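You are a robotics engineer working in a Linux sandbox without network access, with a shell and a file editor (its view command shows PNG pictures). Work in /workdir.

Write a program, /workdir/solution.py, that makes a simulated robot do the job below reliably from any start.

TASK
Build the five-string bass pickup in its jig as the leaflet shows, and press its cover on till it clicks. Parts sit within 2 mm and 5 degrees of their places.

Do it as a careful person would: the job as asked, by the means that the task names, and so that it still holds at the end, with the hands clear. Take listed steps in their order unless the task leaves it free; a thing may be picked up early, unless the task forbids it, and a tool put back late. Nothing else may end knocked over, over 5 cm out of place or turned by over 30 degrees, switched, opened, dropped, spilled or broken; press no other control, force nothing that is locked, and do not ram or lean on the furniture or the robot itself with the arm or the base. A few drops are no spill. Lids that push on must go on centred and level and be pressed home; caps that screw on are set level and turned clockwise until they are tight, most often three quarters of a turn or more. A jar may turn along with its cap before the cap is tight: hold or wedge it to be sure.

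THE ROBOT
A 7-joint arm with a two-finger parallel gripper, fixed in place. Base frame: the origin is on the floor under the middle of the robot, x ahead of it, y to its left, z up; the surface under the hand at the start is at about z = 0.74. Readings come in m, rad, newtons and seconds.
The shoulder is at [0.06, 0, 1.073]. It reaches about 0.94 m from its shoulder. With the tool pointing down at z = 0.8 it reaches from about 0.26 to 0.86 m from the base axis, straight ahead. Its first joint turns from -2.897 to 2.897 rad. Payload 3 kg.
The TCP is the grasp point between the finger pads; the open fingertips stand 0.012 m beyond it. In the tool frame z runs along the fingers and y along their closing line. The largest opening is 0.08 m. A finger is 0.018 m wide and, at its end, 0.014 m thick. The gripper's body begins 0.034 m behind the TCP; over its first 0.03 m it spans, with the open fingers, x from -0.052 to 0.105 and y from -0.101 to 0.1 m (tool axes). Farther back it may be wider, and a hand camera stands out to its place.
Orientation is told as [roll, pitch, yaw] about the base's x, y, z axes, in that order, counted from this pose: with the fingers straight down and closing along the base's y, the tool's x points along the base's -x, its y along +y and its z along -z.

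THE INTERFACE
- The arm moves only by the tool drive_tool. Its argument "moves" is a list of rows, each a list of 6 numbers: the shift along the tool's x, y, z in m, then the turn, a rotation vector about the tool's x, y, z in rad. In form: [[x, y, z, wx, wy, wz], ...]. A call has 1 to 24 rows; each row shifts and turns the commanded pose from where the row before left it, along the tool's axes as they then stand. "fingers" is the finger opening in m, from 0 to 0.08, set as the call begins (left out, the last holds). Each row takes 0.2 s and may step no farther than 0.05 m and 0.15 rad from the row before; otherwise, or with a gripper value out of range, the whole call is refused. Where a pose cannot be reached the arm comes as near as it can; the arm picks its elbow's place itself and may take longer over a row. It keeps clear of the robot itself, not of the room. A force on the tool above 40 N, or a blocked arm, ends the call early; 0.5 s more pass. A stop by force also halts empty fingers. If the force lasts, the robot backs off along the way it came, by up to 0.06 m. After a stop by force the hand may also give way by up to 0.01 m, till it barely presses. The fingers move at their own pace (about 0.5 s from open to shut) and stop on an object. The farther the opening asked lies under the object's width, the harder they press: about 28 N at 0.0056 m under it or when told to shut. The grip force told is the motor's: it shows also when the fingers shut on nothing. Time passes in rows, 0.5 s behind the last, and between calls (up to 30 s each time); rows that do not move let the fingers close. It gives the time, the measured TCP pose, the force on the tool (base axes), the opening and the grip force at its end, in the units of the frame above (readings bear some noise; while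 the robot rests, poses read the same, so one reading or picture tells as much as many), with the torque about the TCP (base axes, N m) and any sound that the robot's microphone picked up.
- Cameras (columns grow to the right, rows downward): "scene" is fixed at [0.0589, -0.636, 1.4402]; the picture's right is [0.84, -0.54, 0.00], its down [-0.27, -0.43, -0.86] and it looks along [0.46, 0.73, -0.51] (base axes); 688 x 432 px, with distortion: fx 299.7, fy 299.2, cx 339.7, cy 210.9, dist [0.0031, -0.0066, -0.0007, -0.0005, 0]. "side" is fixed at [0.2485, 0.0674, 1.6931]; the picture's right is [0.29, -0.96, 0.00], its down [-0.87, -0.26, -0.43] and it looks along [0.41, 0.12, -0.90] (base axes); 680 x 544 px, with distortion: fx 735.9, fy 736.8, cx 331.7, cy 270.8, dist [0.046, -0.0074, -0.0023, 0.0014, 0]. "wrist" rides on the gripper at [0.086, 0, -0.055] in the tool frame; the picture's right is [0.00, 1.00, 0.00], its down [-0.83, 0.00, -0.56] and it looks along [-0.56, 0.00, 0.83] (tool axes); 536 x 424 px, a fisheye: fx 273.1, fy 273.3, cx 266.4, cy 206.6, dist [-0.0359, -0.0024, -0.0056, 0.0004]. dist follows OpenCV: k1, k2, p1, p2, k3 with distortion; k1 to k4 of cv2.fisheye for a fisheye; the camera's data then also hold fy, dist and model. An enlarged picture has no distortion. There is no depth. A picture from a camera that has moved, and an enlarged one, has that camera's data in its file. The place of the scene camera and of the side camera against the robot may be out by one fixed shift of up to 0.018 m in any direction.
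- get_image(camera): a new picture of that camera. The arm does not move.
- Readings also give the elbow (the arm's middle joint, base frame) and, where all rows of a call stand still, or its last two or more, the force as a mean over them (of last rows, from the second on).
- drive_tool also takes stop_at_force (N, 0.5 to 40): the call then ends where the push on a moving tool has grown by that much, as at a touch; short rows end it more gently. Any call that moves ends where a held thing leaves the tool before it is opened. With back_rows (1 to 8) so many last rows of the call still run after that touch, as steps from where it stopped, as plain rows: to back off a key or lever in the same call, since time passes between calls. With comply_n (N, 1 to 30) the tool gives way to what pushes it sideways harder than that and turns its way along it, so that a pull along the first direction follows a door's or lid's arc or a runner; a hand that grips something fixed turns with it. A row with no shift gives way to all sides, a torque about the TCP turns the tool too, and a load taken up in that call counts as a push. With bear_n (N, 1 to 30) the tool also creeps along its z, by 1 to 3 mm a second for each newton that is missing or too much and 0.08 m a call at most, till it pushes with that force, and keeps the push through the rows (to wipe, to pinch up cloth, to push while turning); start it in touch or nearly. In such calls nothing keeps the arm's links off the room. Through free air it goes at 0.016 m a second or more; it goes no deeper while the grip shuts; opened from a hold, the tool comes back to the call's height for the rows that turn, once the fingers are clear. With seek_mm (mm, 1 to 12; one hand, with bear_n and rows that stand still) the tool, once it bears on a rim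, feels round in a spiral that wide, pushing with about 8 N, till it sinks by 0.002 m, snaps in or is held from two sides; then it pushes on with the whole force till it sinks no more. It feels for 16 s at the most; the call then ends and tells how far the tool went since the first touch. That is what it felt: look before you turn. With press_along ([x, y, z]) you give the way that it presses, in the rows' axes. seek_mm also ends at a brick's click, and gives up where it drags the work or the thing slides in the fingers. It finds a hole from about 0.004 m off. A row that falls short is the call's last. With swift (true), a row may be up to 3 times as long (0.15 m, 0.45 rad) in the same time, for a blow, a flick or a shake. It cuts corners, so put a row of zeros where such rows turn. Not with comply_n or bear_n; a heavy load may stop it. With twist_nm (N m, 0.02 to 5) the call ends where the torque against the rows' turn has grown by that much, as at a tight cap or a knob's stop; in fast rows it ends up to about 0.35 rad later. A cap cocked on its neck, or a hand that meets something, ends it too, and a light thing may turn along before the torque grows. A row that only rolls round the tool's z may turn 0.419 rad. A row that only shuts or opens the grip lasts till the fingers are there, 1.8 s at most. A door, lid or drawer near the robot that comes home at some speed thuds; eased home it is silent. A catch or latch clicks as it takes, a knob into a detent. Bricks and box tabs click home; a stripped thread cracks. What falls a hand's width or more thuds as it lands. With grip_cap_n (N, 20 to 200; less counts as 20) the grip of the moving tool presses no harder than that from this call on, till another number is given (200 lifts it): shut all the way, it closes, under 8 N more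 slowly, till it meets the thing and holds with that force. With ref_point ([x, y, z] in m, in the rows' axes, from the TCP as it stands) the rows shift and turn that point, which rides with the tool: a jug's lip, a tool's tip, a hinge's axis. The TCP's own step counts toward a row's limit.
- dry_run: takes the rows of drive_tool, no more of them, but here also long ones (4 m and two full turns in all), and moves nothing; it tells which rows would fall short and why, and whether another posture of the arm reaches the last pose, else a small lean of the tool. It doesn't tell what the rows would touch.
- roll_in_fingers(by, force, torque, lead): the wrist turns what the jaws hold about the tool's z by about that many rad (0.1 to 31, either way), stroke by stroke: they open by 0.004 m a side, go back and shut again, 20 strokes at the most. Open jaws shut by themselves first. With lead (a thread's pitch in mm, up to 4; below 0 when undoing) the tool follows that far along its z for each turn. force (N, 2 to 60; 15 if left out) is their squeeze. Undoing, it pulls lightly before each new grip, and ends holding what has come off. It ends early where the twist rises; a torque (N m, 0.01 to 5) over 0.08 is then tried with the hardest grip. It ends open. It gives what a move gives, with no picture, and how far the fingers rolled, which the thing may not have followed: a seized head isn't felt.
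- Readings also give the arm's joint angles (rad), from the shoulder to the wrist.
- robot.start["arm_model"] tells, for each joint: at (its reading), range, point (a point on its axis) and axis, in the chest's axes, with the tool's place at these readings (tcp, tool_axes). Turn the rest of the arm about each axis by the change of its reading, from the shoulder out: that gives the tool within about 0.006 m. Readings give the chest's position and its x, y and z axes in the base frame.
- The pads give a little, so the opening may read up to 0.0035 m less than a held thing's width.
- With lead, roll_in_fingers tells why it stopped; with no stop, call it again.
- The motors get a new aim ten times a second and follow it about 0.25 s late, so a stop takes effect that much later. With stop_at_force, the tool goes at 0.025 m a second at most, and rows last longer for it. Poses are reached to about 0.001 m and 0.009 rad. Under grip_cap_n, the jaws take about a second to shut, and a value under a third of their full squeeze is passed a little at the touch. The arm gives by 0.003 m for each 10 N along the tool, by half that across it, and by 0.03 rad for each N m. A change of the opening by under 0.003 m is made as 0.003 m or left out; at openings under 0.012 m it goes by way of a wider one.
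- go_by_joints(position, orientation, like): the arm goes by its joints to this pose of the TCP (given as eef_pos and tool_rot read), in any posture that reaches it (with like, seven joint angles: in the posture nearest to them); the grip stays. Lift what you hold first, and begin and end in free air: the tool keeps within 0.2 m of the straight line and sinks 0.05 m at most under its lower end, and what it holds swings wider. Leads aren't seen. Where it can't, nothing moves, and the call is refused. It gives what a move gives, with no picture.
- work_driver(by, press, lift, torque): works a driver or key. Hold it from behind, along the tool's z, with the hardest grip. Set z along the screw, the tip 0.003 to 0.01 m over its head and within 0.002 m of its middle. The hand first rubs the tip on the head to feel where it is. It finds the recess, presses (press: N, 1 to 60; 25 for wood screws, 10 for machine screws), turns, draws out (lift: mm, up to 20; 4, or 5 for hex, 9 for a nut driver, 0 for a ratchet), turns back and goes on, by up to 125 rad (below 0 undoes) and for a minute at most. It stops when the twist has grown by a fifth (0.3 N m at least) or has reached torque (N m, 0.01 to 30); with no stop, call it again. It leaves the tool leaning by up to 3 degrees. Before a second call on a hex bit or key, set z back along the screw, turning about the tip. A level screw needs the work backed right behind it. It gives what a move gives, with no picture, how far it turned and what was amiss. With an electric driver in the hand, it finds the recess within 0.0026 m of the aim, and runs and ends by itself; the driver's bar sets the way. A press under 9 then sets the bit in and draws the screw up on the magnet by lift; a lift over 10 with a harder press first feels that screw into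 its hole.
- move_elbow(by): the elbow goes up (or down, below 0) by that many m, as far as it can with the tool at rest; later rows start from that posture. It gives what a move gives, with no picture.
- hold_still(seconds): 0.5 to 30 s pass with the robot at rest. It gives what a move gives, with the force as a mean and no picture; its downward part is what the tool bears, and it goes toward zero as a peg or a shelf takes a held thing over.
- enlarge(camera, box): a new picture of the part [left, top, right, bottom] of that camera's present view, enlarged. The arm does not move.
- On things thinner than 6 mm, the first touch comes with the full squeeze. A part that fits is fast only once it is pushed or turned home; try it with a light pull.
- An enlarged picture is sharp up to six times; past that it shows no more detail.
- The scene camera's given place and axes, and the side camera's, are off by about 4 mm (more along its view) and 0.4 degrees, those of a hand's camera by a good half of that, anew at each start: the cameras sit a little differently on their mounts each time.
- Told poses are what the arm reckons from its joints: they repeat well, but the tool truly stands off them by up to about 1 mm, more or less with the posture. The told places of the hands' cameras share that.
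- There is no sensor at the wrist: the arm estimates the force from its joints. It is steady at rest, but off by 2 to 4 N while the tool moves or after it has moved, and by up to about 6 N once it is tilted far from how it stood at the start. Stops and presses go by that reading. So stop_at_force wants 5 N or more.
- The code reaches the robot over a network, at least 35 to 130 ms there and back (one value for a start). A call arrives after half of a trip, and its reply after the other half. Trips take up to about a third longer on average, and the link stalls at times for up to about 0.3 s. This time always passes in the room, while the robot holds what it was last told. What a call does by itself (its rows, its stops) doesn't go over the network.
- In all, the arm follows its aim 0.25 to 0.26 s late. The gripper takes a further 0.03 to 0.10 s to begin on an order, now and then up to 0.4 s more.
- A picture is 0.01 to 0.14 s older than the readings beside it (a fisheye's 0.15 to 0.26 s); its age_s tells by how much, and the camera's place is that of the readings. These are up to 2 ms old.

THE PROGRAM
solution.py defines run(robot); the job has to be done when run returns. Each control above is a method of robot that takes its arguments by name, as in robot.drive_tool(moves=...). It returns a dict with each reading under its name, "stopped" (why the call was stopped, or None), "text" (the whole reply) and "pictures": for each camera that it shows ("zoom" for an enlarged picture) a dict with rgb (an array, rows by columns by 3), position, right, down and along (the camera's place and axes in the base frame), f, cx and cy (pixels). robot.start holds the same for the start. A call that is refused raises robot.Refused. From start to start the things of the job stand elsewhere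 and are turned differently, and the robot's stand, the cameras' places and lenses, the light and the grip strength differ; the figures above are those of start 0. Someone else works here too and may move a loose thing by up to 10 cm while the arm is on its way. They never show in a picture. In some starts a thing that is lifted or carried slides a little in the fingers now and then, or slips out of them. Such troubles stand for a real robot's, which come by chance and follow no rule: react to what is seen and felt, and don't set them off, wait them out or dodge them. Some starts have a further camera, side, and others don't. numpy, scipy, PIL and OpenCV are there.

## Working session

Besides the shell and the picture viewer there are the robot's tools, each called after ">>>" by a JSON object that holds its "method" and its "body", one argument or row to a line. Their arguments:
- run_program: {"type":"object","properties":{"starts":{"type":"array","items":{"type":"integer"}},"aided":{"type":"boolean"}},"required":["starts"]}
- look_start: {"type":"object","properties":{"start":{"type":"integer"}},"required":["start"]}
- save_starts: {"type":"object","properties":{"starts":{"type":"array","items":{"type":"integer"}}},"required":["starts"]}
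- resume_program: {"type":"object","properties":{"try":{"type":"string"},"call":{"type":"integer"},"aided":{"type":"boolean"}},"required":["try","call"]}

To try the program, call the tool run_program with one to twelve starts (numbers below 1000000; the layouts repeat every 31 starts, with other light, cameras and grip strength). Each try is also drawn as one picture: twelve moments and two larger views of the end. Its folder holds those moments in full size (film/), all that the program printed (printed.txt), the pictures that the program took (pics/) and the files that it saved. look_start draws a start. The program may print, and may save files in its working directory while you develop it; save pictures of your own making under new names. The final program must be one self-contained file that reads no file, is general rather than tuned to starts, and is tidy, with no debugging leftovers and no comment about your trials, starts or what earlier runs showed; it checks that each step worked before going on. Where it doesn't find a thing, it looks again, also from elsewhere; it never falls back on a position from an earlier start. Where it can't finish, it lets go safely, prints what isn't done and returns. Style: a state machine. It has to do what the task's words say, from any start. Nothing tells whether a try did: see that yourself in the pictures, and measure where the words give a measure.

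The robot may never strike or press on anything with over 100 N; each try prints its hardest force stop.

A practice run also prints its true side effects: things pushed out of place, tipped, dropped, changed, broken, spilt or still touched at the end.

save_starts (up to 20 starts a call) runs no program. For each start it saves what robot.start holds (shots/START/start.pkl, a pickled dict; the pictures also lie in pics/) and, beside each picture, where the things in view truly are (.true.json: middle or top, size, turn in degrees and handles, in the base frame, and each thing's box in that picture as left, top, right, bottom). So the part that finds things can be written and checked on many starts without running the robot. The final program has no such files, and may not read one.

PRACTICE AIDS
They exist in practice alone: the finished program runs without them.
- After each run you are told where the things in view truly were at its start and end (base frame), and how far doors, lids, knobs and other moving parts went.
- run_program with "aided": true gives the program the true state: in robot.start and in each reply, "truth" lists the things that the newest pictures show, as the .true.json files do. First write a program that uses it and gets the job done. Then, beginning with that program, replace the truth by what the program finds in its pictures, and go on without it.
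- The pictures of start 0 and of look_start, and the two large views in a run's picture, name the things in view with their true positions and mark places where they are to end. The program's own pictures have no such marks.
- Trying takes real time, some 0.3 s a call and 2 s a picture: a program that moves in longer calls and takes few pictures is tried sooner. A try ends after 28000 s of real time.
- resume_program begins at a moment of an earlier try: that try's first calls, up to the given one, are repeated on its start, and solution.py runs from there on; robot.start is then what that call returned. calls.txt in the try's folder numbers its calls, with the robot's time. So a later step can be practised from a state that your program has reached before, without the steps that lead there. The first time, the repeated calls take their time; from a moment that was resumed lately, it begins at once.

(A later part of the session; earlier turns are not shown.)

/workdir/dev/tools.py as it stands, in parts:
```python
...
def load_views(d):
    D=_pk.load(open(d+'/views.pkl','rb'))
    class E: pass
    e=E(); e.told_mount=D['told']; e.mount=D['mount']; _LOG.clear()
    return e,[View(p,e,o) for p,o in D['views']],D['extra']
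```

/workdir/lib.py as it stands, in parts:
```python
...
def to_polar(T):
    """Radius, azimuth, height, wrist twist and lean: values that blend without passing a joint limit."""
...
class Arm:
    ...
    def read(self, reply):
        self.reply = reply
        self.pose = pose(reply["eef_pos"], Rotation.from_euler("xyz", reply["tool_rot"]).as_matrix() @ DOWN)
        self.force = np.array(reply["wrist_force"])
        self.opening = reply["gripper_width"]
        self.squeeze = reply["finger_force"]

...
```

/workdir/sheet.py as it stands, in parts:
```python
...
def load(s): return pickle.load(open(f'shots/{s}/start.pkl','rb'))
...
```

>>> {"method": "run_program", "body": {
  "starts": [31,32,33,34,35,36,37,38,39,40,41,42]
}}

```text
start 31: the program ran to its end; ended at 13 s after 10 calls; force stops 0; side effects: none; picture: runs/012_start31/film.png
truly, at the start (base frame, m): brass baseplate middle [0.736, 0.428, 0.748], turned -11.0 degrees; bar magnet middle [0.535, 0.255, 0.743], turned 5.0 degrees; pickup coil middle [0.7, 0.083, 0.746], turned 46.0 degrees; bar magnet middle [0.515, 0.42, 0.756], turned 103.0 degrees; pickup coil middle [0.717, 0.233, 0.746], turned -118.0 degrees; steel pole middle [0.644, -0.03, 0.748], turned -106.0 degrees; steel pole middle [0.491, 0.173, 0.748], turned 35.0 degrees; steel pole middle [0.663, 0.26, 0.748], turned 84.0 degrees; steel pole middle [0.778, 0.134, 0.748], turned 90.0 degrees; steel pole middle [0.762, -0.067, 0.748], turned 155.0 degrees; steel pole middle [0.646, -0.124, 0.748], turned 119.0 degrees; steel pole middle [0.775, -0.098, 0.748], turned 48.0 degrees; steel pole middle [0.653, 0.005, 0.748], turned 134.0 degrees; steel pole middle [0.468, -0.053, 0.748], turned -170.0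 degrees; steel pole middle [0.637, -0.082, 0.748], turned -170.0 degrees; pickup cover middle [0.49, 0.095, 0.75], turned -87.0 degrees
truly, at the end (base frame, m): brass baseplate middle [0.736, 0.428, 0.748], turned -11.0 degrees; bar magnet middle [0.535, 0.255, 0.743], turned 5.0 degrees; pickup coil middle [0.7, 0.083, 0.746], turned 46.0 degrees; bar magnet middle [0.515, 0.42, 0.756], turned 103.0 degrees; pickup coil middle [0.717, 0.233, 0.746], turned -118.0 degrees; steel pole middle [0.644, -0.03, 0.748], turned -106.0 degrees; steel pole middle [0.491, 0.173, 0.748], turned 35.0 degrees; steel pole middle [0.663, 0.26, 0.748], turned 84.0 degrees; steel pole middle [0.778, 0.134, 0.748], turned 90.0 degrees; steel pole middle [0.762, -0.067, 0.748], turned 155.0 degrees; steel pole middle [0.646, -0.124, 0.748], turned 119.0 degrees; steel pole middle [0.775, -0.098, 0.748], turned 48.0 degrees; steel pole middle [0.653, 0.005, 0.748], turned 134.0 degrees; steel pole middle [0.468, -0.053, 0.748], turned -170.0 degrees; steel pole middle [0.637, -0.082, 0.748], turned -170.0 degrees; pickup cover middle [0.49, 0.095, 0.75], turned -87.0 degrees

start 32: the program ran to its end; ended at 13 s after 10 calls; force stops 0; side effects: none; picture: runs/012_start32/film.png
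truly, at the start (base frame, m): brass baseplate middle [0.424, 0.335, 0.748], turned 128.0 degrees; bar magnet middle [0.47, 0.244, 0.743], turned 52.0 degrees; pickup coil middle [0.432, 0.494, 0.749], turned -135.0 degrees; bar magnet middle [0.658, 0.509, 0.743], turned -32.0 degrees; pickup coil middle [0.564, 0.631, 0.746], turned -41.0 degrees; steel pole middle [0.669, 0.356, 0.748], turned 26.0 degrees; steel pole middle [0.726, 0.407, 0.748], turned -33.0 degrees; steel pole middle [0.829, 0.244, 0.748], turned -70.0 degrees; steel pole middle [0.757, -0.012, 0.748], turned -2.0 degrees; steel pole middle [0.674, 0.439, 0.748], turned 135.0 degrees; steel pole middle [0.801, 0.028, 0.748], turned -166.0 degrees; steel pole middle [0.651, 0.404, 0.748], turned 12.0 degrees; steel pole middle [0.588, 0.464, 0.748], turned -162.0 degrees; steel pole middle [0.686, 0.32, 0.748], turned -163.0 degrees; steel pole middle [0.816, 0.088, 0.748], turned 92.0 degrees; pickup cover middle [0.796, 0.336, 0.75], turned -59.0 degrees
truly, at the end (base frame, m): brass baseplate middle [0.424, 0.335, 0.748], turned 128.0 degrees; bar magnet middle [0.47, 0.244, 0.743], turned 52.0 degrees; pickup coil middle [0.432, 0.494, 0.749], turned -135.0 degrees; bar magnet middle [0.658, 0.509, 0.743], turned -32.0 degrees; pickup coil middle [0.564, 0.631, 0.746], turned -41.0 degrees; steel pole middle [0.669, 0.356, 0.748], turned 26.0 degrees; steel pole middle [0.726, 0.407, 0.748], turned -33.0 degrees; steel pole middle [0.829, 0.244, 0.748], turned -70.0 degrees; steel pole middle [0.757, -0.012, 0.748], turned -2.0 degrees; steel pole middle [0.674, 0.439, 0.748], turned 135.0 degrees; steel pole middle [0.801, 0.028, 0.748], turned -166.0 degrees; steel pole middle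 [0.651, 0.404, 0.748], turned 12.0 degrees; steel pole middle [0.588, 0.464, 0.748], turned -162.0 degrees; steel pole middle [0.686, 0.32, 0.748], turned -163.0 degrees; steel pole middle [0.816, 0.088, 0.748], turned 92.0 degrees; pickup cover middle [0.796, 0.336, 0.75], turned -59.0 degrees

start 33: the program ran to its end; ended at 14 s after 10 calls; force stops 0; side effects: none; picture: runs/012_start33/film.png
truly, at the start (base frame, m): brass baseplate middle [0.366, 0.522, 0.762], turned -174.0 degrees; bar magnet middle [0.082, 0.759, 0.743], turned -70.0 degrees; pickup coil middle [0.218, 0.695, 0.75], turned -135.0 degrees; bar magnet middle [0.221, 0.56, 0.743], turned 134.0 degrees; pickup coil middle [0.316, 0.829, 0.761], turned 135.0 degrees; steel pole middle [0.429, 0.656, 0.748], turned 115.0 degrees; steel pole middle [0.492, 0.589, 0.748], turned 54.0 degrees; steel pole middle [0.193, 0.542, 0.748], turned 129.0 degrees; steel pole middle [0.542, 0.369, 0.748], turned -9.0 degrees; steel pole middle [0.516, 0.528, 0.748], turned 111.0 degrees; steel pole middle [0.397, 0.702, 0.748], turned -11.0 degrees; steel pole middle [0.259, 0.691, 0.748], turned -54.0 degrees; steel pole middle [0.572, 0.55, 0.748], turned 176.0 degrees; steel pole middle [0.551, 0.491, 0.748], turned 4.0 degrees; steel pole middle [0.335, 0.43, 0.748], turned -166.0 degrees; pickup cover middle [0.274, 0.367, 0.75], turned -98.0 degrees
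truly, at the end (base frame, m): brass baseplate middle [0.366, 0.522, 0.762], turned -174.0 degrees; bar magnet middle [0.082, 0.759, 0.743], turned -70.0 degrees; pickup coil middle [0.218, 0.695, 0.75], turned -135.0 degrees; bar magnet middle [0.221, 0.56, 0.743], turned 134.0 degrees; pickup coil middle [0.316, 0.829, 0.761], turned 135.0 degrees; steel pole middle [0.429, 0.656, 0.748], turned 115.0 degrees; steel pole middle [0.492, 0.589, 0.748], turned 54.0 degrees; steel pole middle [0.193, 0.542, 0.748], turned 129.0 degrees; steel pole middle [0.542, 0.369, 0.748], turned -9.0 degrees; steel pole middle [0.516, 0.528, 0.748], turned 111.0 degrees; steel pole middle [0.397, 0.702, 0.748], turned -11.0 degrees; steel pole middle [0.259, 0.691, 0.748], turned -54.0 degrees; steel pole middle [0.572, 0.55, 0.748], turned 176.0 degrees; steel pole middle [0.551, 0.491, 0.748], turned 4.0 degrees; steel pole middle [0.335, 0.43, 0.748], turned -166.0 degrees; pickup cover middle [0.274, 0.367, 0.75], turned -98.0 degrees

start 34: the program ran to its end; ended at 14 s after 10 calls; force stops 0; side effects: none; picture: runs/012_start34/film.png
truly, at the start (base frame, m): brass baseplate middle [0.241, 0.569, 0.756], turned -64.0 degrees; bar magnet middle [0.528, 0.268, 0.743], turned 164.0 degrees; pickup coil middle [0.668, 0.346, 0.746], turned -88.0 degrees; bar magnet middle [0.741, 0.421, 0.743], turned -141.0 degrees; pickup coil middle [0.595, 0.485, 0.746], turned -139.0 degrees; steel pole middle [0.543, 0.53, 0.748], turned 21.0 degrees; steel pole middle [0.451, 0.242, 0.748], turned 70.0 degrees; steel pole middle [0.701, 0.281, 0.748], turned -67.0 degrees; steel pole middle [0.68, 0.431, 0.748], turned 159.0 degrees; steel pole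 middle [0.767, 0.274, 0.748], turned -36.0 degrees; steel pole middle [0.591, 0.206, 0.748], turned -166.0 degrees; steel pole middle [0.358, 0.28, 0.748], turned 108.0 degrees; steel pole middle [0.457, 0.506, 0.748], turned -160.0 degrees; steel pole middle [0.453, 0.334, 0.748], turned -153.0 degrees; steel pole middle [0.43, 0.468, 0.748], turned 115.0 degrees; pickup cover middle [0.624, 0.083, 0.75], turned -48.0 degrees
truly, at the end (base frame, m): brass baseplate middle [0.241, 0.569, 0.756], turned -64.0 degrees; bar magnet middle [0.528, 0.268, 0.743], turned 164.0 degrees; pickup coil middle [0.668, 0.346, 0.746], turned -88.0 degrees; bar magnet middle [0.741, 0.421, 0.743], turned -141.0 degrees; pickup coil middle [0.595, 0.485, 0.746], turned -139.0 degrees; steel pole middle [0.543, 0.53, 0.748], turned 21.0 degrees; steel pole middle [0.451, 0.242, 0.748], turned 70.0 degrees; steel pole middle [0.701, 0.281, 0.748], turned -67.0 degrees; steel pole middle [0.68, 0.431, 0.748], turned 159.0 degrees; steel pole middle [0.767, 0.274, 0.748], turned -36.0 degrees; steel pole middle [0.591, 0.206, 0.748], turned -166.0 degrees; steel pole middle [0.358, 0.28, 0.748], turned 108.0 degrees; steel pole middle [0.457, 0.506, 0.748], turned -160.0 degrees; steel pole middle [0.453, 0.334, 0.748], turned -153.0 degrees; steel pole middle [0.43, 0.468, 0.748], turned 115.0 degrees; pickup cover middle [0.624, 0.083, 0.75], turned -48.0 degrees

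start 35: the program ran to its end; ended at 14 s after 10 calls; force stops 0; side effects: none; picture: runs/012_start35/film.png
truly, at the start (base frame, m): brass baseplate middle [0.365, 0.426, 0.758], turned 22.0 degrees; bar magnet middle [0.718, 0.455, 0.743], turned -156.0 degrees; pickup coil middle [0.587, 0.44, 0.746], turned -165.0 degrees; bar magnet middle [0.779, 0.405, 0.743], turned -44.0 degrees; pickup coil middle [0.489, 0.61, 0.746], turned 27.0 degrees; steel pole middle [0.683, 0.033, 0.748], turned -35.0 degrees; steel pole middle [0.451, 0.249, 0.748], turned 65.0 degrees; steel pole middle [0.481, 0.308, 0.748], turned -118.0 degrees; steel pole middle [0.509, 0.281, 0.748], turned 119.0 degrees; steel pole middle [0.715, 0.392, 0.748], turned -90.0 degrees; steel pole middle [0.54, 0.264, 0.748], turned -180.0 degrees; steel pole middle [0.551, 0.219, 0.748], turned 74.0 degrees; steel pole middle [0.579, 0.13, 0.748], turned 23.0 degrees; steel pole middle [0.623, 0.143, 0.748], turned 152.0 degrees; steel pole middle [0.583, 0.206, 0.748], turned 39.0 degrees; pickup cover middle [0.781, 0.263, 0.75], turned 133.0 degrees
truly, at the end (base frame, m): brass baseplate middle [0.365, 0.426, 0.758], turned 22.0 degrees; bar magnet middle [0.718, 0.455, 0.743], turned -156.0 degrees; pickup coil middle [0.587, 0.44, 0.746], turned -165.0 degrees; bar magnet middle [0.779, 0.405, 0.743], turned -44.0 degrees; pickup coil middle [0.489, 0.61, 0.746], turned 27.0 degrees; steel pole middle [0.683, 0.033, 0.748], turned -35.0 degrees; steel pole middle [0.451, 0.249, 0.748], turned 65.0 degrees; steel pole middle [0.481, 0.308, 0.748], turned -118.0 degrees; steel pole middle [0.509, 0.281, 0.748], turned 119.0 degrees; steel pole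 middle [0.715, 0.392, 0.748], turned -90.0 degrees; steel pole middle [0.54, 0.264, 0.748], turned -180.0 degrees; steel pole middle [0.551, 0.219, 0.748], turned 74.0 degrees; steel pole middle [0.579, 0.13, 0.748], turned 23.0 degrees; steel pole middle [0.623, 0.143, 0.748], turned 152.0 degrees; steel pole middle [0.583, 0.206, 0.748], turned 39.0 degrees; pickup cover middle [0.781, 0.263, 0.75], turned 133.0 degrees

start 36: the program ran to its end; ended at 13 s after 10 calls; force stops 0; side effects: none; picture: runs/012_start36/film.png
truly, at the start (base frame, m): brass baseplate middle [0.467, 0.254, 0.748], turned 75.0 degrees; bar magnet middle [0.416, 0.367, 0.755], turned 78.0 degrees; pickup coil middle [0.53, 0.526, 0.755], turned -1.0 degrees; bar magnet middle [0.313, 0.342, 0.743], turned 90.0 degrees; pickup coil middle [0.756, 0.332, 0.746], turned 73.0 degrees; steel pole middle [0.862, 0.032, 0.748], turned 111.0 degrees; steel pole middle [0.639, 0.367, 0.748], turned -44.0 degrees; steel pole middle [0.723, -0.059, 0.748], turned 159.0 degrees; steel pole middle [0.667, 0.126, 0.748], turned -10.0 degrees; steel pole middle [0.626, 0.116, 0.748], turned -29.0 degrees; steel pole middle [0.578, 0.036, 0.748], turned -177.0 degrees; steel pole middle [0.679, 0.355, 0.748], turned 54.0 degrees; steel pole middle [0.579, 0.192, 0.748], turned 124.0 degrees; steel pole middle [0.736, 0.253, 0.748], turned -39.0 degrees; steel pole middle [0.75, 0.217, 0.748], turned -152.0 degrees; pickup cover middle [0.854, 0.198, 0.75], turned -21.0 degrees
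truly, at the end (base frame, m): brass baseplate middle [0.467, 0.254, 0.748], turned 75.0 degrees; bar magnet middle [0.416, 0.367, 0.755], turned 78.0 degrees; pickup coil middle [0.53, 0.526, 0.755], turned -1.0 degrees; bar magnet middle [0.313, 0.342, 0.743], turned 90.0 degrees; pickup coil middle [0.756, 0.332, 0.746], turned 73.0 degrees; steel pole middle [0.862, 0.032, 0.748], turned 111.0 degrees; steel pole middle [0.639, 0.367, 0.748], turned -44.0 degrees; steel pole middle [0.723, -0.059, 0.748], turned 159.0 degrees; steel pole middle [0.667, 0.126, 0.748], turned -10.0 degrees; steel pole middle [0.626, 0.116, 0.748], turned -29.0 degrees; steel pole middle [0.578, 0.036, 0.748], turned -177.0 degrees; steel pole middle [0.679, 0.355, 0.748], turned 54.0 degrees; steel pole middle [0.579, 0.192, 0.748], turned 124.0 degrees; steel pole middle [0.736, 0.253, 0.748], turned -39.0 degrees; steel pole middle [0.75, 0.217, 0.748], turned -152.0 degrees; pickup cover middle [0.854, 0.198, 0.75], turned -21.0 degrees

start 37: the program ran to its end; ended at 14 s after 10 calls; force stops 0; side effects: none; picture: runs/012_start37/film.png
truly, at the start (base frame, m): brass baseplate middle [0.639, 0.479, 0.758], turned 106.0 degrees; bar magnet middle [0.569, 0.24, 0.743], turned -60.0 degrees; pickup coil middle [0.707, 0.241, 0.746], turned 90.0 degrees; bar magnet middle [0.581, 0.324, 0.743], turned -8.0 degrees; pickup coil middle [0.758, 0.262, 0.746], turned 93.0 degrees; steel pole middle [0.534, 0.147, 0.748], turned 31.0 degrees; steel pole middle [0.441, 0.122, 0.748], turned -142.0 degrees; steel pole middle [0.457, 0.061, 0.748], turned -35.0 degrees; steel pole middle [0.508, 0.184, 0.748], turned -129.0 degrees; steel pole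 middle [0.481, -0.002, 0.748], turned 83.0 degrees; steel pole middle [0.712, 0.079, 0.748], turned 158.0 degrees; steel pole middle [0.825, 0.232, 0.748], turned -156.0 degrees; steel pole middle [0.411, 0.123, 0.748], turned -137.0 degrees; steel pole middle [0.801, 0.183, 0.748], turned -60.0 degrees; steel pole middle [0.721, 0.114, 0.748], turned -83.0 degrees; pickup cover middle [0.846, -0.039, 0.75], turned 29.0 degrees
truly, at the end (base frame, m): brass baseplate middle [0.639, 0.479, 0.758], turned 106.0 degrees; bar magnet middle [0.569, 0.24, 0.743], turned -60.0 degrees; pickup coil middle [0.707, 0.241, 0.746], turned 90.0 degrees; bar magnet middle [0.581, 0.324, 0.743], turned -8.0 degrees; pickup coil middle [0.758, 0.262, 0.746], turned 93.0 degrees; steel pole middle [0.534, 0.147, 0.748], turned 31.0 degrees; steel pole middle [0.441, 0.122, 0.748], turned -142.0 degrees; steel pole middle [0.457, 0.061, 0.748], turned -35.0 degrees; steel pole middle [0.508, 0.184, 0.748], turned -129.0 degrees; steel pole middle [0.481, -0.002, 0.748], turned 83.0 degrees; steel pole middle [0.712, 0.079, 0.748], turned 158.0 degrees; steel pole middle [0.825, 0.232, 0.748], turned -156.0 degrees; steel pole middle [0.411, 0.123, 0.748], turned -137.0 degrees; steel pole middle [0.801, 0.183, 0.748], turned -60.0 degrees; steel pole middle [0.721, 0.114, 0.748], turned -83.0 degrees; pickup cover middle [0.846, -0.039, 0.75], turned 29.0 degrees

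start 38: the program ran to its end; ended at 14 s after 10 calls; force stops 0; side effects: none; picture: runs/012_start38/film.png
truly, at the start (base frame, m): brass baseplate middle [0.484, -0.217, 0.748], turned 129.0 degrees; bar magnet middle [0.47, -0.058, 0.743], turned 107.0 degrees; pickup coil middle [0.771, -0.091, 0.75], turned 157.0 degrees; bar magnet middle [0.599, -0.013, 0.758], turned -51.0 degrees; pickup coil middle [0.787, 0.013, 0.758], turned 74.0 degrees; steel pole middle [0.76, -0.217, 0.748], turned 159.0 degrees; steel pole middle [0.706, -0.525, 0.748], turned 35.0 degrees; steel pole middle [0.476, -0.579, 0.748], turned 100.0 degrees; steel pole middle [0.676, -0.321, 0.748], turned 96.0 degrees; steel pole middle [0.451, -0.412, 0.748], turned 152.0 degrees; steel pole middle [0.792, -0.477, 0.748], turned -113.0 degrees; steel pole middle [0.733, -0.246, 0.748], turned -143.0 degrees; steel pole middle [0.707, -0.198, 0.748], turned -147.0 degrees; steel pole middle [0.694, -0.163, 0.748], turned -140.0 degrees; steel pole middle [0.515, -0.346, 0.748], turned 159.0 degrees; pickup cover middle [0.734, -0.355, 0.75], turned -85.0 degrees
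truly, at the end (base frame, m): brass baseplate middle [0.484, -0.217, 0.748], turned 129.0 degrees; bar magnet middle [0.47, -0.058, 0.743], turned 107.0 degrees; pickup coil middle [0.771, -0.091, 0.75], turned 157.0 degrees; bar magnet middle [0.599, -0.013, 0.758], turned -51.0 degrees; pickup coil middle [0.787, 0.013, 0.758], turned 74.0 degrees; steel pole middle [0.76, -0.217, 0.748], turned 159.0 degrees; steel pole middle [0.706, -0.525, 0.748], turned 35.0 degrees; steel pole middle [0.476, -0.579, 0.748], turned 100.0 degrees; steel pole middle [0.676, -0.321, 0.748], turned 96.0 degrees; steel pole middle [0.451, -0.412, 0.748], turned 152.0 degrees; steel pole middle [0.792, -0.477, 0.748], turned -113.0 degrees; steel pole middle [0.733, -0.246, 0.748], turned -143.0 degrees; steel pole middle [0.707, -0.198, 0.748], turned -147.0 degrees; steel pole middle [0.694, -0.163, 0.748], turned -140.0 degrees; steel pole middle [0.515, -0.346, 0.748], turned 159.0 degrees; pickup cover middle [0.734, -0.355, 0.75], turned -85.0 degrees

start 39: the program ran to its end; ended at 14 s after 10 calls; force stops 0; side effects: none; picture: runs/012_start39/film.png
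truly, at the start (base frame, m): brass baseplate middle [0.336, 0.521, 0.763], turned 121.0 degrees; bar magnet middle [0.5, 0.53, 0.743], turned 103.0 degrees; pickup coil middle [0.298, 0.426, 0.746], turned -55.0 degrees; bar magnet middle [0.372, 0.716, 0.751], turned 77.0 degrees; pickup coil middle [0.509, 0.67, 0.754], turned 148.0 degrees; steel pole middle [0.591, 0.436, 0.748], turned -27.0 degrees; steel pole middle [0.731, 0.443, 0.748], turned 146.0 degrees; steel pole middle [0.365, 0.292, 0.748], turned 30.0 degrees; steel pole middle [0.61, 0.378, 0.748], turned 82.0 degrees; steel pole middle [0.505, 0.595, 0.748], turned 12.0 degrees; steel pole middle [0.565, 0.403, 0.748], turned 31.0 degrees; steel pole middle [0.614, 0.512, 0.748], turned 146.0 degrees; steel pole middle [0.434, 0.58, 0.748], turned 164.0 degrees; steel pole middle [0.422, 0.401, 0.748], turned -102.0 degrees; steel pole middle [0.675, 0.204, 0.748], turned 134.0 degrees; pickup cover middle [0.692, 0.375, 0.75], turned -129.0 degrees
truly, at the end (base frame, m): brass baseplate middle [0.336, 0.521, 0.763], turned 121.0 degrees; bar magnet middle [0.5, 0.53, 0.743], turned 103.0 degrees; pickup coil middle [0.298, 0.426, 0.746], turned -55.0 degrees; bar magnet middle [0.372, 0.716, 0.751], turned 77.0 degrees; pickup coil middle [0.509, 0.67, 0.754], turned 148.0 degrees; steel pole middle [0.591, 0.436, 0.748], turned -27.0 degrees; steel pole middle [0.731, 0.443, 0.748], turned 146.0 degrees; steel pole middle [0.365, 0.292, 0.748], turned 30.0 degrees; steel pole middle [0.61, 0.378, 0.748], turned 82.0 degrees; steel pole middle [0.505, 0.595, 0.748], turned 12.0 degrees; steel pole middle [0.565, 0.403, 0.748], turned 31.0 degrees; steel pole middle [0.614, 0.512,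 0.748], turned 146.0 degrees; steel pole middle [0.434, 0.58, 0.748], turned 164.0 degrees; steel pole middle [0.422, 0.401, 0.748], turned -102.0 degrees; steel pole middle [0.675, 0.204, 0.748], turned 134.0 degrees; pickup cover middle [0.692, 0.375, 0.75], turned -129.0 degrees

start 40: the program ran to its end; ended at 13 s after 10 calls; force stops 0; side effects: none; picture: runs/012_start40/film.png
truly, at the start (base frame, m): brass baseplate middle [0.127, 0.537, 0.748], turned 105.0 degrees; bar magnet middle [0.302, 0.457, 0.743], turned 146.0 degrees; pickup coil middle [0.39, 0.42, 0.751], turned 132.0 degrees; bar magnet middle [0.596, 0.476, 0.743], turned 74.0 degrees; pickup coil middle [0.384, 0.787, 0.746], turned -91.0 degrees; steel pole middle [0.326, 0.377, 0.748], turned -141.0 degrees; steel pole middle [0.441, 0.25, 0.748], turned 102.0 degrees; steel pole middle [0.681, 0.249, 0.748], turned -41.0 degrees; steel pole middle [0.424, 0.33, 0.748], turned 133.0 degrees; steel pole middle [0.547, 0.495, 0.748], turned 177.0 degrees; steel pole middle [0.467, 0.331, 0.748], turned 4.0 degrees; steel pole middle [0.577, 0.563, 0.748], turned 104.0 degrees; steel pole middle [0.497, 0.233, 0.748], turned 164.0 degrees; steel pole middle [0.547, 0.418, 0.748], turned 110.0 degrees; steel pole middle [0.462, 0.557, 0.748], turned -125.0 degrees; pickup cover middle [0.707, 0.412, 0.75], turned 35.0 degrees
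truly, at the end (base frame, m): brass baseplate middle [0.127, 0.537, 0.748], turned 105.0 degrees; bar magnet middle [0.302, 0.457, 0.743], turned 146.0 degrees; pickup coil middle [0.39, 0.42, 0.751], turned 132.0 degrees; bar magnet middle [0.596, 0.476, 0.743], turned 74.0 degrees; pickup coil middle [0.384, 0.787, 0.746], turned -91.0 degrees; steel pole middle [0.326, 0.377, 0.748], turned -141.0 degrees; steel pole middle [0.441, 0.25, 0.748], turned 102.0 degrees; steel pole middle [0.681, 0.249, 0.748], turned -41.0 degrees; steel pole middle [0.424, 0.33, 0.748], turned 133.0 degrees; steel pole middle [0.547, 0.495, 0.748], turned 177.0 degrees; steel pole middle [0.467, 0.331, 0.748], turned 4.0 degrees; steel pole middle [0.577, 0.563, 0.748], turned 104.0 degrees; steel pole middle [0.497, 0.233, 0.748], turned 164.0 degrees; steel pole middle [0.547, 0.418, 0.748], turned 110.0 degrees; steel pole middle [0.462, 0.557, 0.748], turned -125.0 degrees; pickup cover middle [0.707, 0.412, 0.75], turned 35.0 degrees

start 41: the program ran to its end; ended at 13 s after 10 calls; force stops 0; side effects: none; picture: runs/012_start41/film.png
truly, at the start (base frame, m): brass baseplate middle [-0.016, 0.595, 0.751], turned 112.0 degrees; bar magnet middle [0.274, 0.454, 0.743], turned 130.0 degrees; pickup coil middle [0.042, 0.71, 0.761], turned -36.0 degrees; bar magnet middle [0.396, 0.76, 0.743], turned -120.0 degrees; pickup coil middle [0.073, 0.783, 0.761], turned -4.0 degrees; steel pole middle [0.214, 0.433, 0.748], turned -118.0 degrees; steel pole middle [0.595, 0.589, 0.748], turned -32.0 degrees; steel pole middle [0.457, 0.755, 0.748], turned 178.0 degrees; steel pole middle [0.286, 0.521, 0.748], turned -73.0 degrees; steel pole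 middle [0.207, 0.52, 0.748], turned 81.0 degrees; steel pole middle [0.47, 0.436, 0.748], turned 136.0 degrees; steel pole middle [0.515, 0.637, 0.748], turned 43.0 degrees; steel pole middle [0.597, 0.671, 0.748], turned 2.0 degrees; steel pole middle [0.387, 0.674, 0.748], turned 17.0 degrees; steel pole middle [0.473, 0.646, 0.748], turned 158.0 degrees; pickup cover middle [0.251, 0.741, 0.75], turned -86.0 degrees
truly, at the end (base frame, m): brass baseplate middle [-0.016, 0.595, 0.751], turned 112.0 degrees; bar magnet middle [0.274, 0.454, 0.743], turned 130.0 degrees; pickup coil middle [0.042, 0.71, 0.761], turned -36.0 degrees; bar magnet middle [0.396, 0.76, 0.743], turned -120.0 degrees; pickup coil middle [0.073, 0.783, 0.761], turned -4.0 degrees; steel pole middle [0.214, 0.433, 0.748], turned -118.0 degrees; steel pole middle [0.595, 0.589, 0.748], turned -32.0 degrees; steel pole middle [0.457, 0.755, 0.748], turned 178.0 degrees; steel pole middle [0.286, 0.521, 0.748], turned -73.0 degrees; steel pole middle [0.207, 0.52, 0.748], turned 81.0 degrees; steel pole middle [0.47, 0.436, 0.748], turned 136.0 degrees; steel pole middle [0.515, 0.637, 0.748], turned 43.0 degrees; steel pole middle [0.597, 0.671, 0.748], turned 2.0 degrees; steel pole middle [0.387, 0.674, 0.748], turned 17.0 degrees; steel pole middle [0.473, 0.646, 0.748], turned 158.0 degrees; pickup cover middle [0.251, 0.741, 0.75], turned -86.0 degrees

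start 42: the program ran to its end; ended at 13 s after 10 calls; force stops 0; side effects: none; picture: runs/012_start42/film.png
truly, at the start (base frame, m): brass baseplate middle [0.325, 0.438, 0.748], turned 99.0 degrees; bar magnet middle [0.505, 0.433, 0.753], turned 175.0 degrees; pickup coil middle [0.532, 0.536, 0.76], turned -62.0 degrees; bar magnet middle [0.384, 0.573, 0.743], turned -14.0 degrees; pickup coil middle [0.622, 0.503, 0.746], turned 45.0 degrees; steel pole middle [0.56, 0.252, 0.748], turned -3.0 degrees; steel pole middle [0.492, 0.339, 0.748], turned 67.0 degrees; steel pole middle [0.701, 0.308, 0.748], turned -40.0 degrees; steel pole middle [0.459, 0.264, 0.748], turned -128.0 degrees; steel pole middle [0.495, 0.179, 0.748], turned 135.0 degrees; steel pole middle [0.605, 0.106, 0.748], turned 141.0 degrees; steel pole middle [0.575, 0.442, 0.748], turned -67.0 degrees; steel pole middle [0.525, 0.261, 0.748], turned -34.0 degrees; steel pole middle [0.56, 0.121, 0.748], turned -74.0 degrees; steel pole middle [0.857, 0.293, 0.748], turned 128.0 degrees; pickup cover middle [0.781, 0.244, 0.75], turned -44.0 degrees
truly, at the end (base frame, m): brass baseplate middle [0.325, 0.438, 0.748], turned 99.0 degrees; bar magnet middle [0.505, 0.433, 0.753], turned 175.0 degrees; pickup coil middle [0.532, 0.536, 0.76], turned -62.0 degrees; bar magnet middle [0.384, 0.573, 0.743], turned -14.0 degrees; pickup coil middle [0.622, 0.503, 0.746], turned 45.0 degrees; steel pole middle [0.56, 0.252, 0.748], turned -3.0 degrees; steel pole middle [0.492, 0.339, 0.748], turned 67.0 degrees; steel pole middle [0.701, 0.308, 0.748], turned -40.0 degrees; steel pole middle [0.459, 0.264, 0.748], turned -128.0 degrees; steel pole middle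 [0.495, 0.179, 0.748], turned 135.0 degrees; steel pole middle [0.605, 0.106, 0.748], turned 141.0 degrees; steel pole middle [0.575, 0.442, 0.748], turned -67.0 degrees; steel pole middle [0.525, 0.261, 0.748], turned -34.0 degrees; steel pole middle [0.56, 0.121, 0.748], turned -74.0 degrees; steel pole middle [0.857, 0.293, 0.748], turned 128.0 degrees; pickup cover middle [0.781, 0.244, 0.75], turned -44.0 degrees
```

```bash
cd /workdir; ls runs
```

```text
002_start1
004_start0
005_start0
006_start0
007_start0
008_start0
009_start9
010_start0
011_start0
012_start31
012_start32
012_start33
012_start34
012_start35
012_start36
012_start37
012_start38
012_start39
012_start40
012_start41
012_start42
```

```bash
cd /workdir; python - <<'EOF'
import pickle,numpy as np
for s in (0,1,5,9,17,22,30):
    d=pickle.load(open(f'shots/{s}/start.pkl','rb')); print(s,d['chest position'],d['arm_model']['joints'][1] if 'joints' in d['arm_model'] else list(d['arm_model'])[:5])
import sys; sys.path.insert(0,'.')
exec(open('lib.py').read()); exec(open('dev/tools.py').read())
rows=[]
for s in (31,33,34,38,40,41):
    e,vs,_=load_views(f'runs/012_start{s}'); vs.sort(key=lambda v:to_polar(v.tool)[1])
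    rows.append(np.hstack([cv2.resize(v.rgb[...,::-1],(380,380),interpolation=cv2.INTER_AREA) for v in vs]))
    print(vs[0].focal,vs[0].centre)
cv2.imwrite('v/a.png',np.vstack(rows[:5]))
EOF
```

```text
0 [0.0001, 0.0, 1.073] ['at', 'range', 'point', 'axis', 'slides']
1 [0.0001, 0.0002, 1.0732] ['at', 'range', 'point', 'axis', 'slides']
5 [-0.0, 0.0001, 1.073] ['at', 'range', 'point', 'axis', 'slides']
9 [-0.0, -0.0001, 1.0729] ['at', 'range', 'point', 'axis', 'slides']
17 [-0.0, 0.0, 1.073] ['at', 'range', 'point', 'axis', 'slides']
22 [-0.0, 0.0, 1.0729] ['at', 'range', 'point', 'axis', 'slides']
30 [-0.0001, 0.0001, 1.073] ['at', 'range', 'point', 'axis', 'slides']
367.5 [268.8 381.4]
367.5 [268.8 381.4]
367.5 [268.8 381.4]
367.5 [268.8 381.4]
367.5 [268.8 381.4]
367.5 [268.8 381.4]
```

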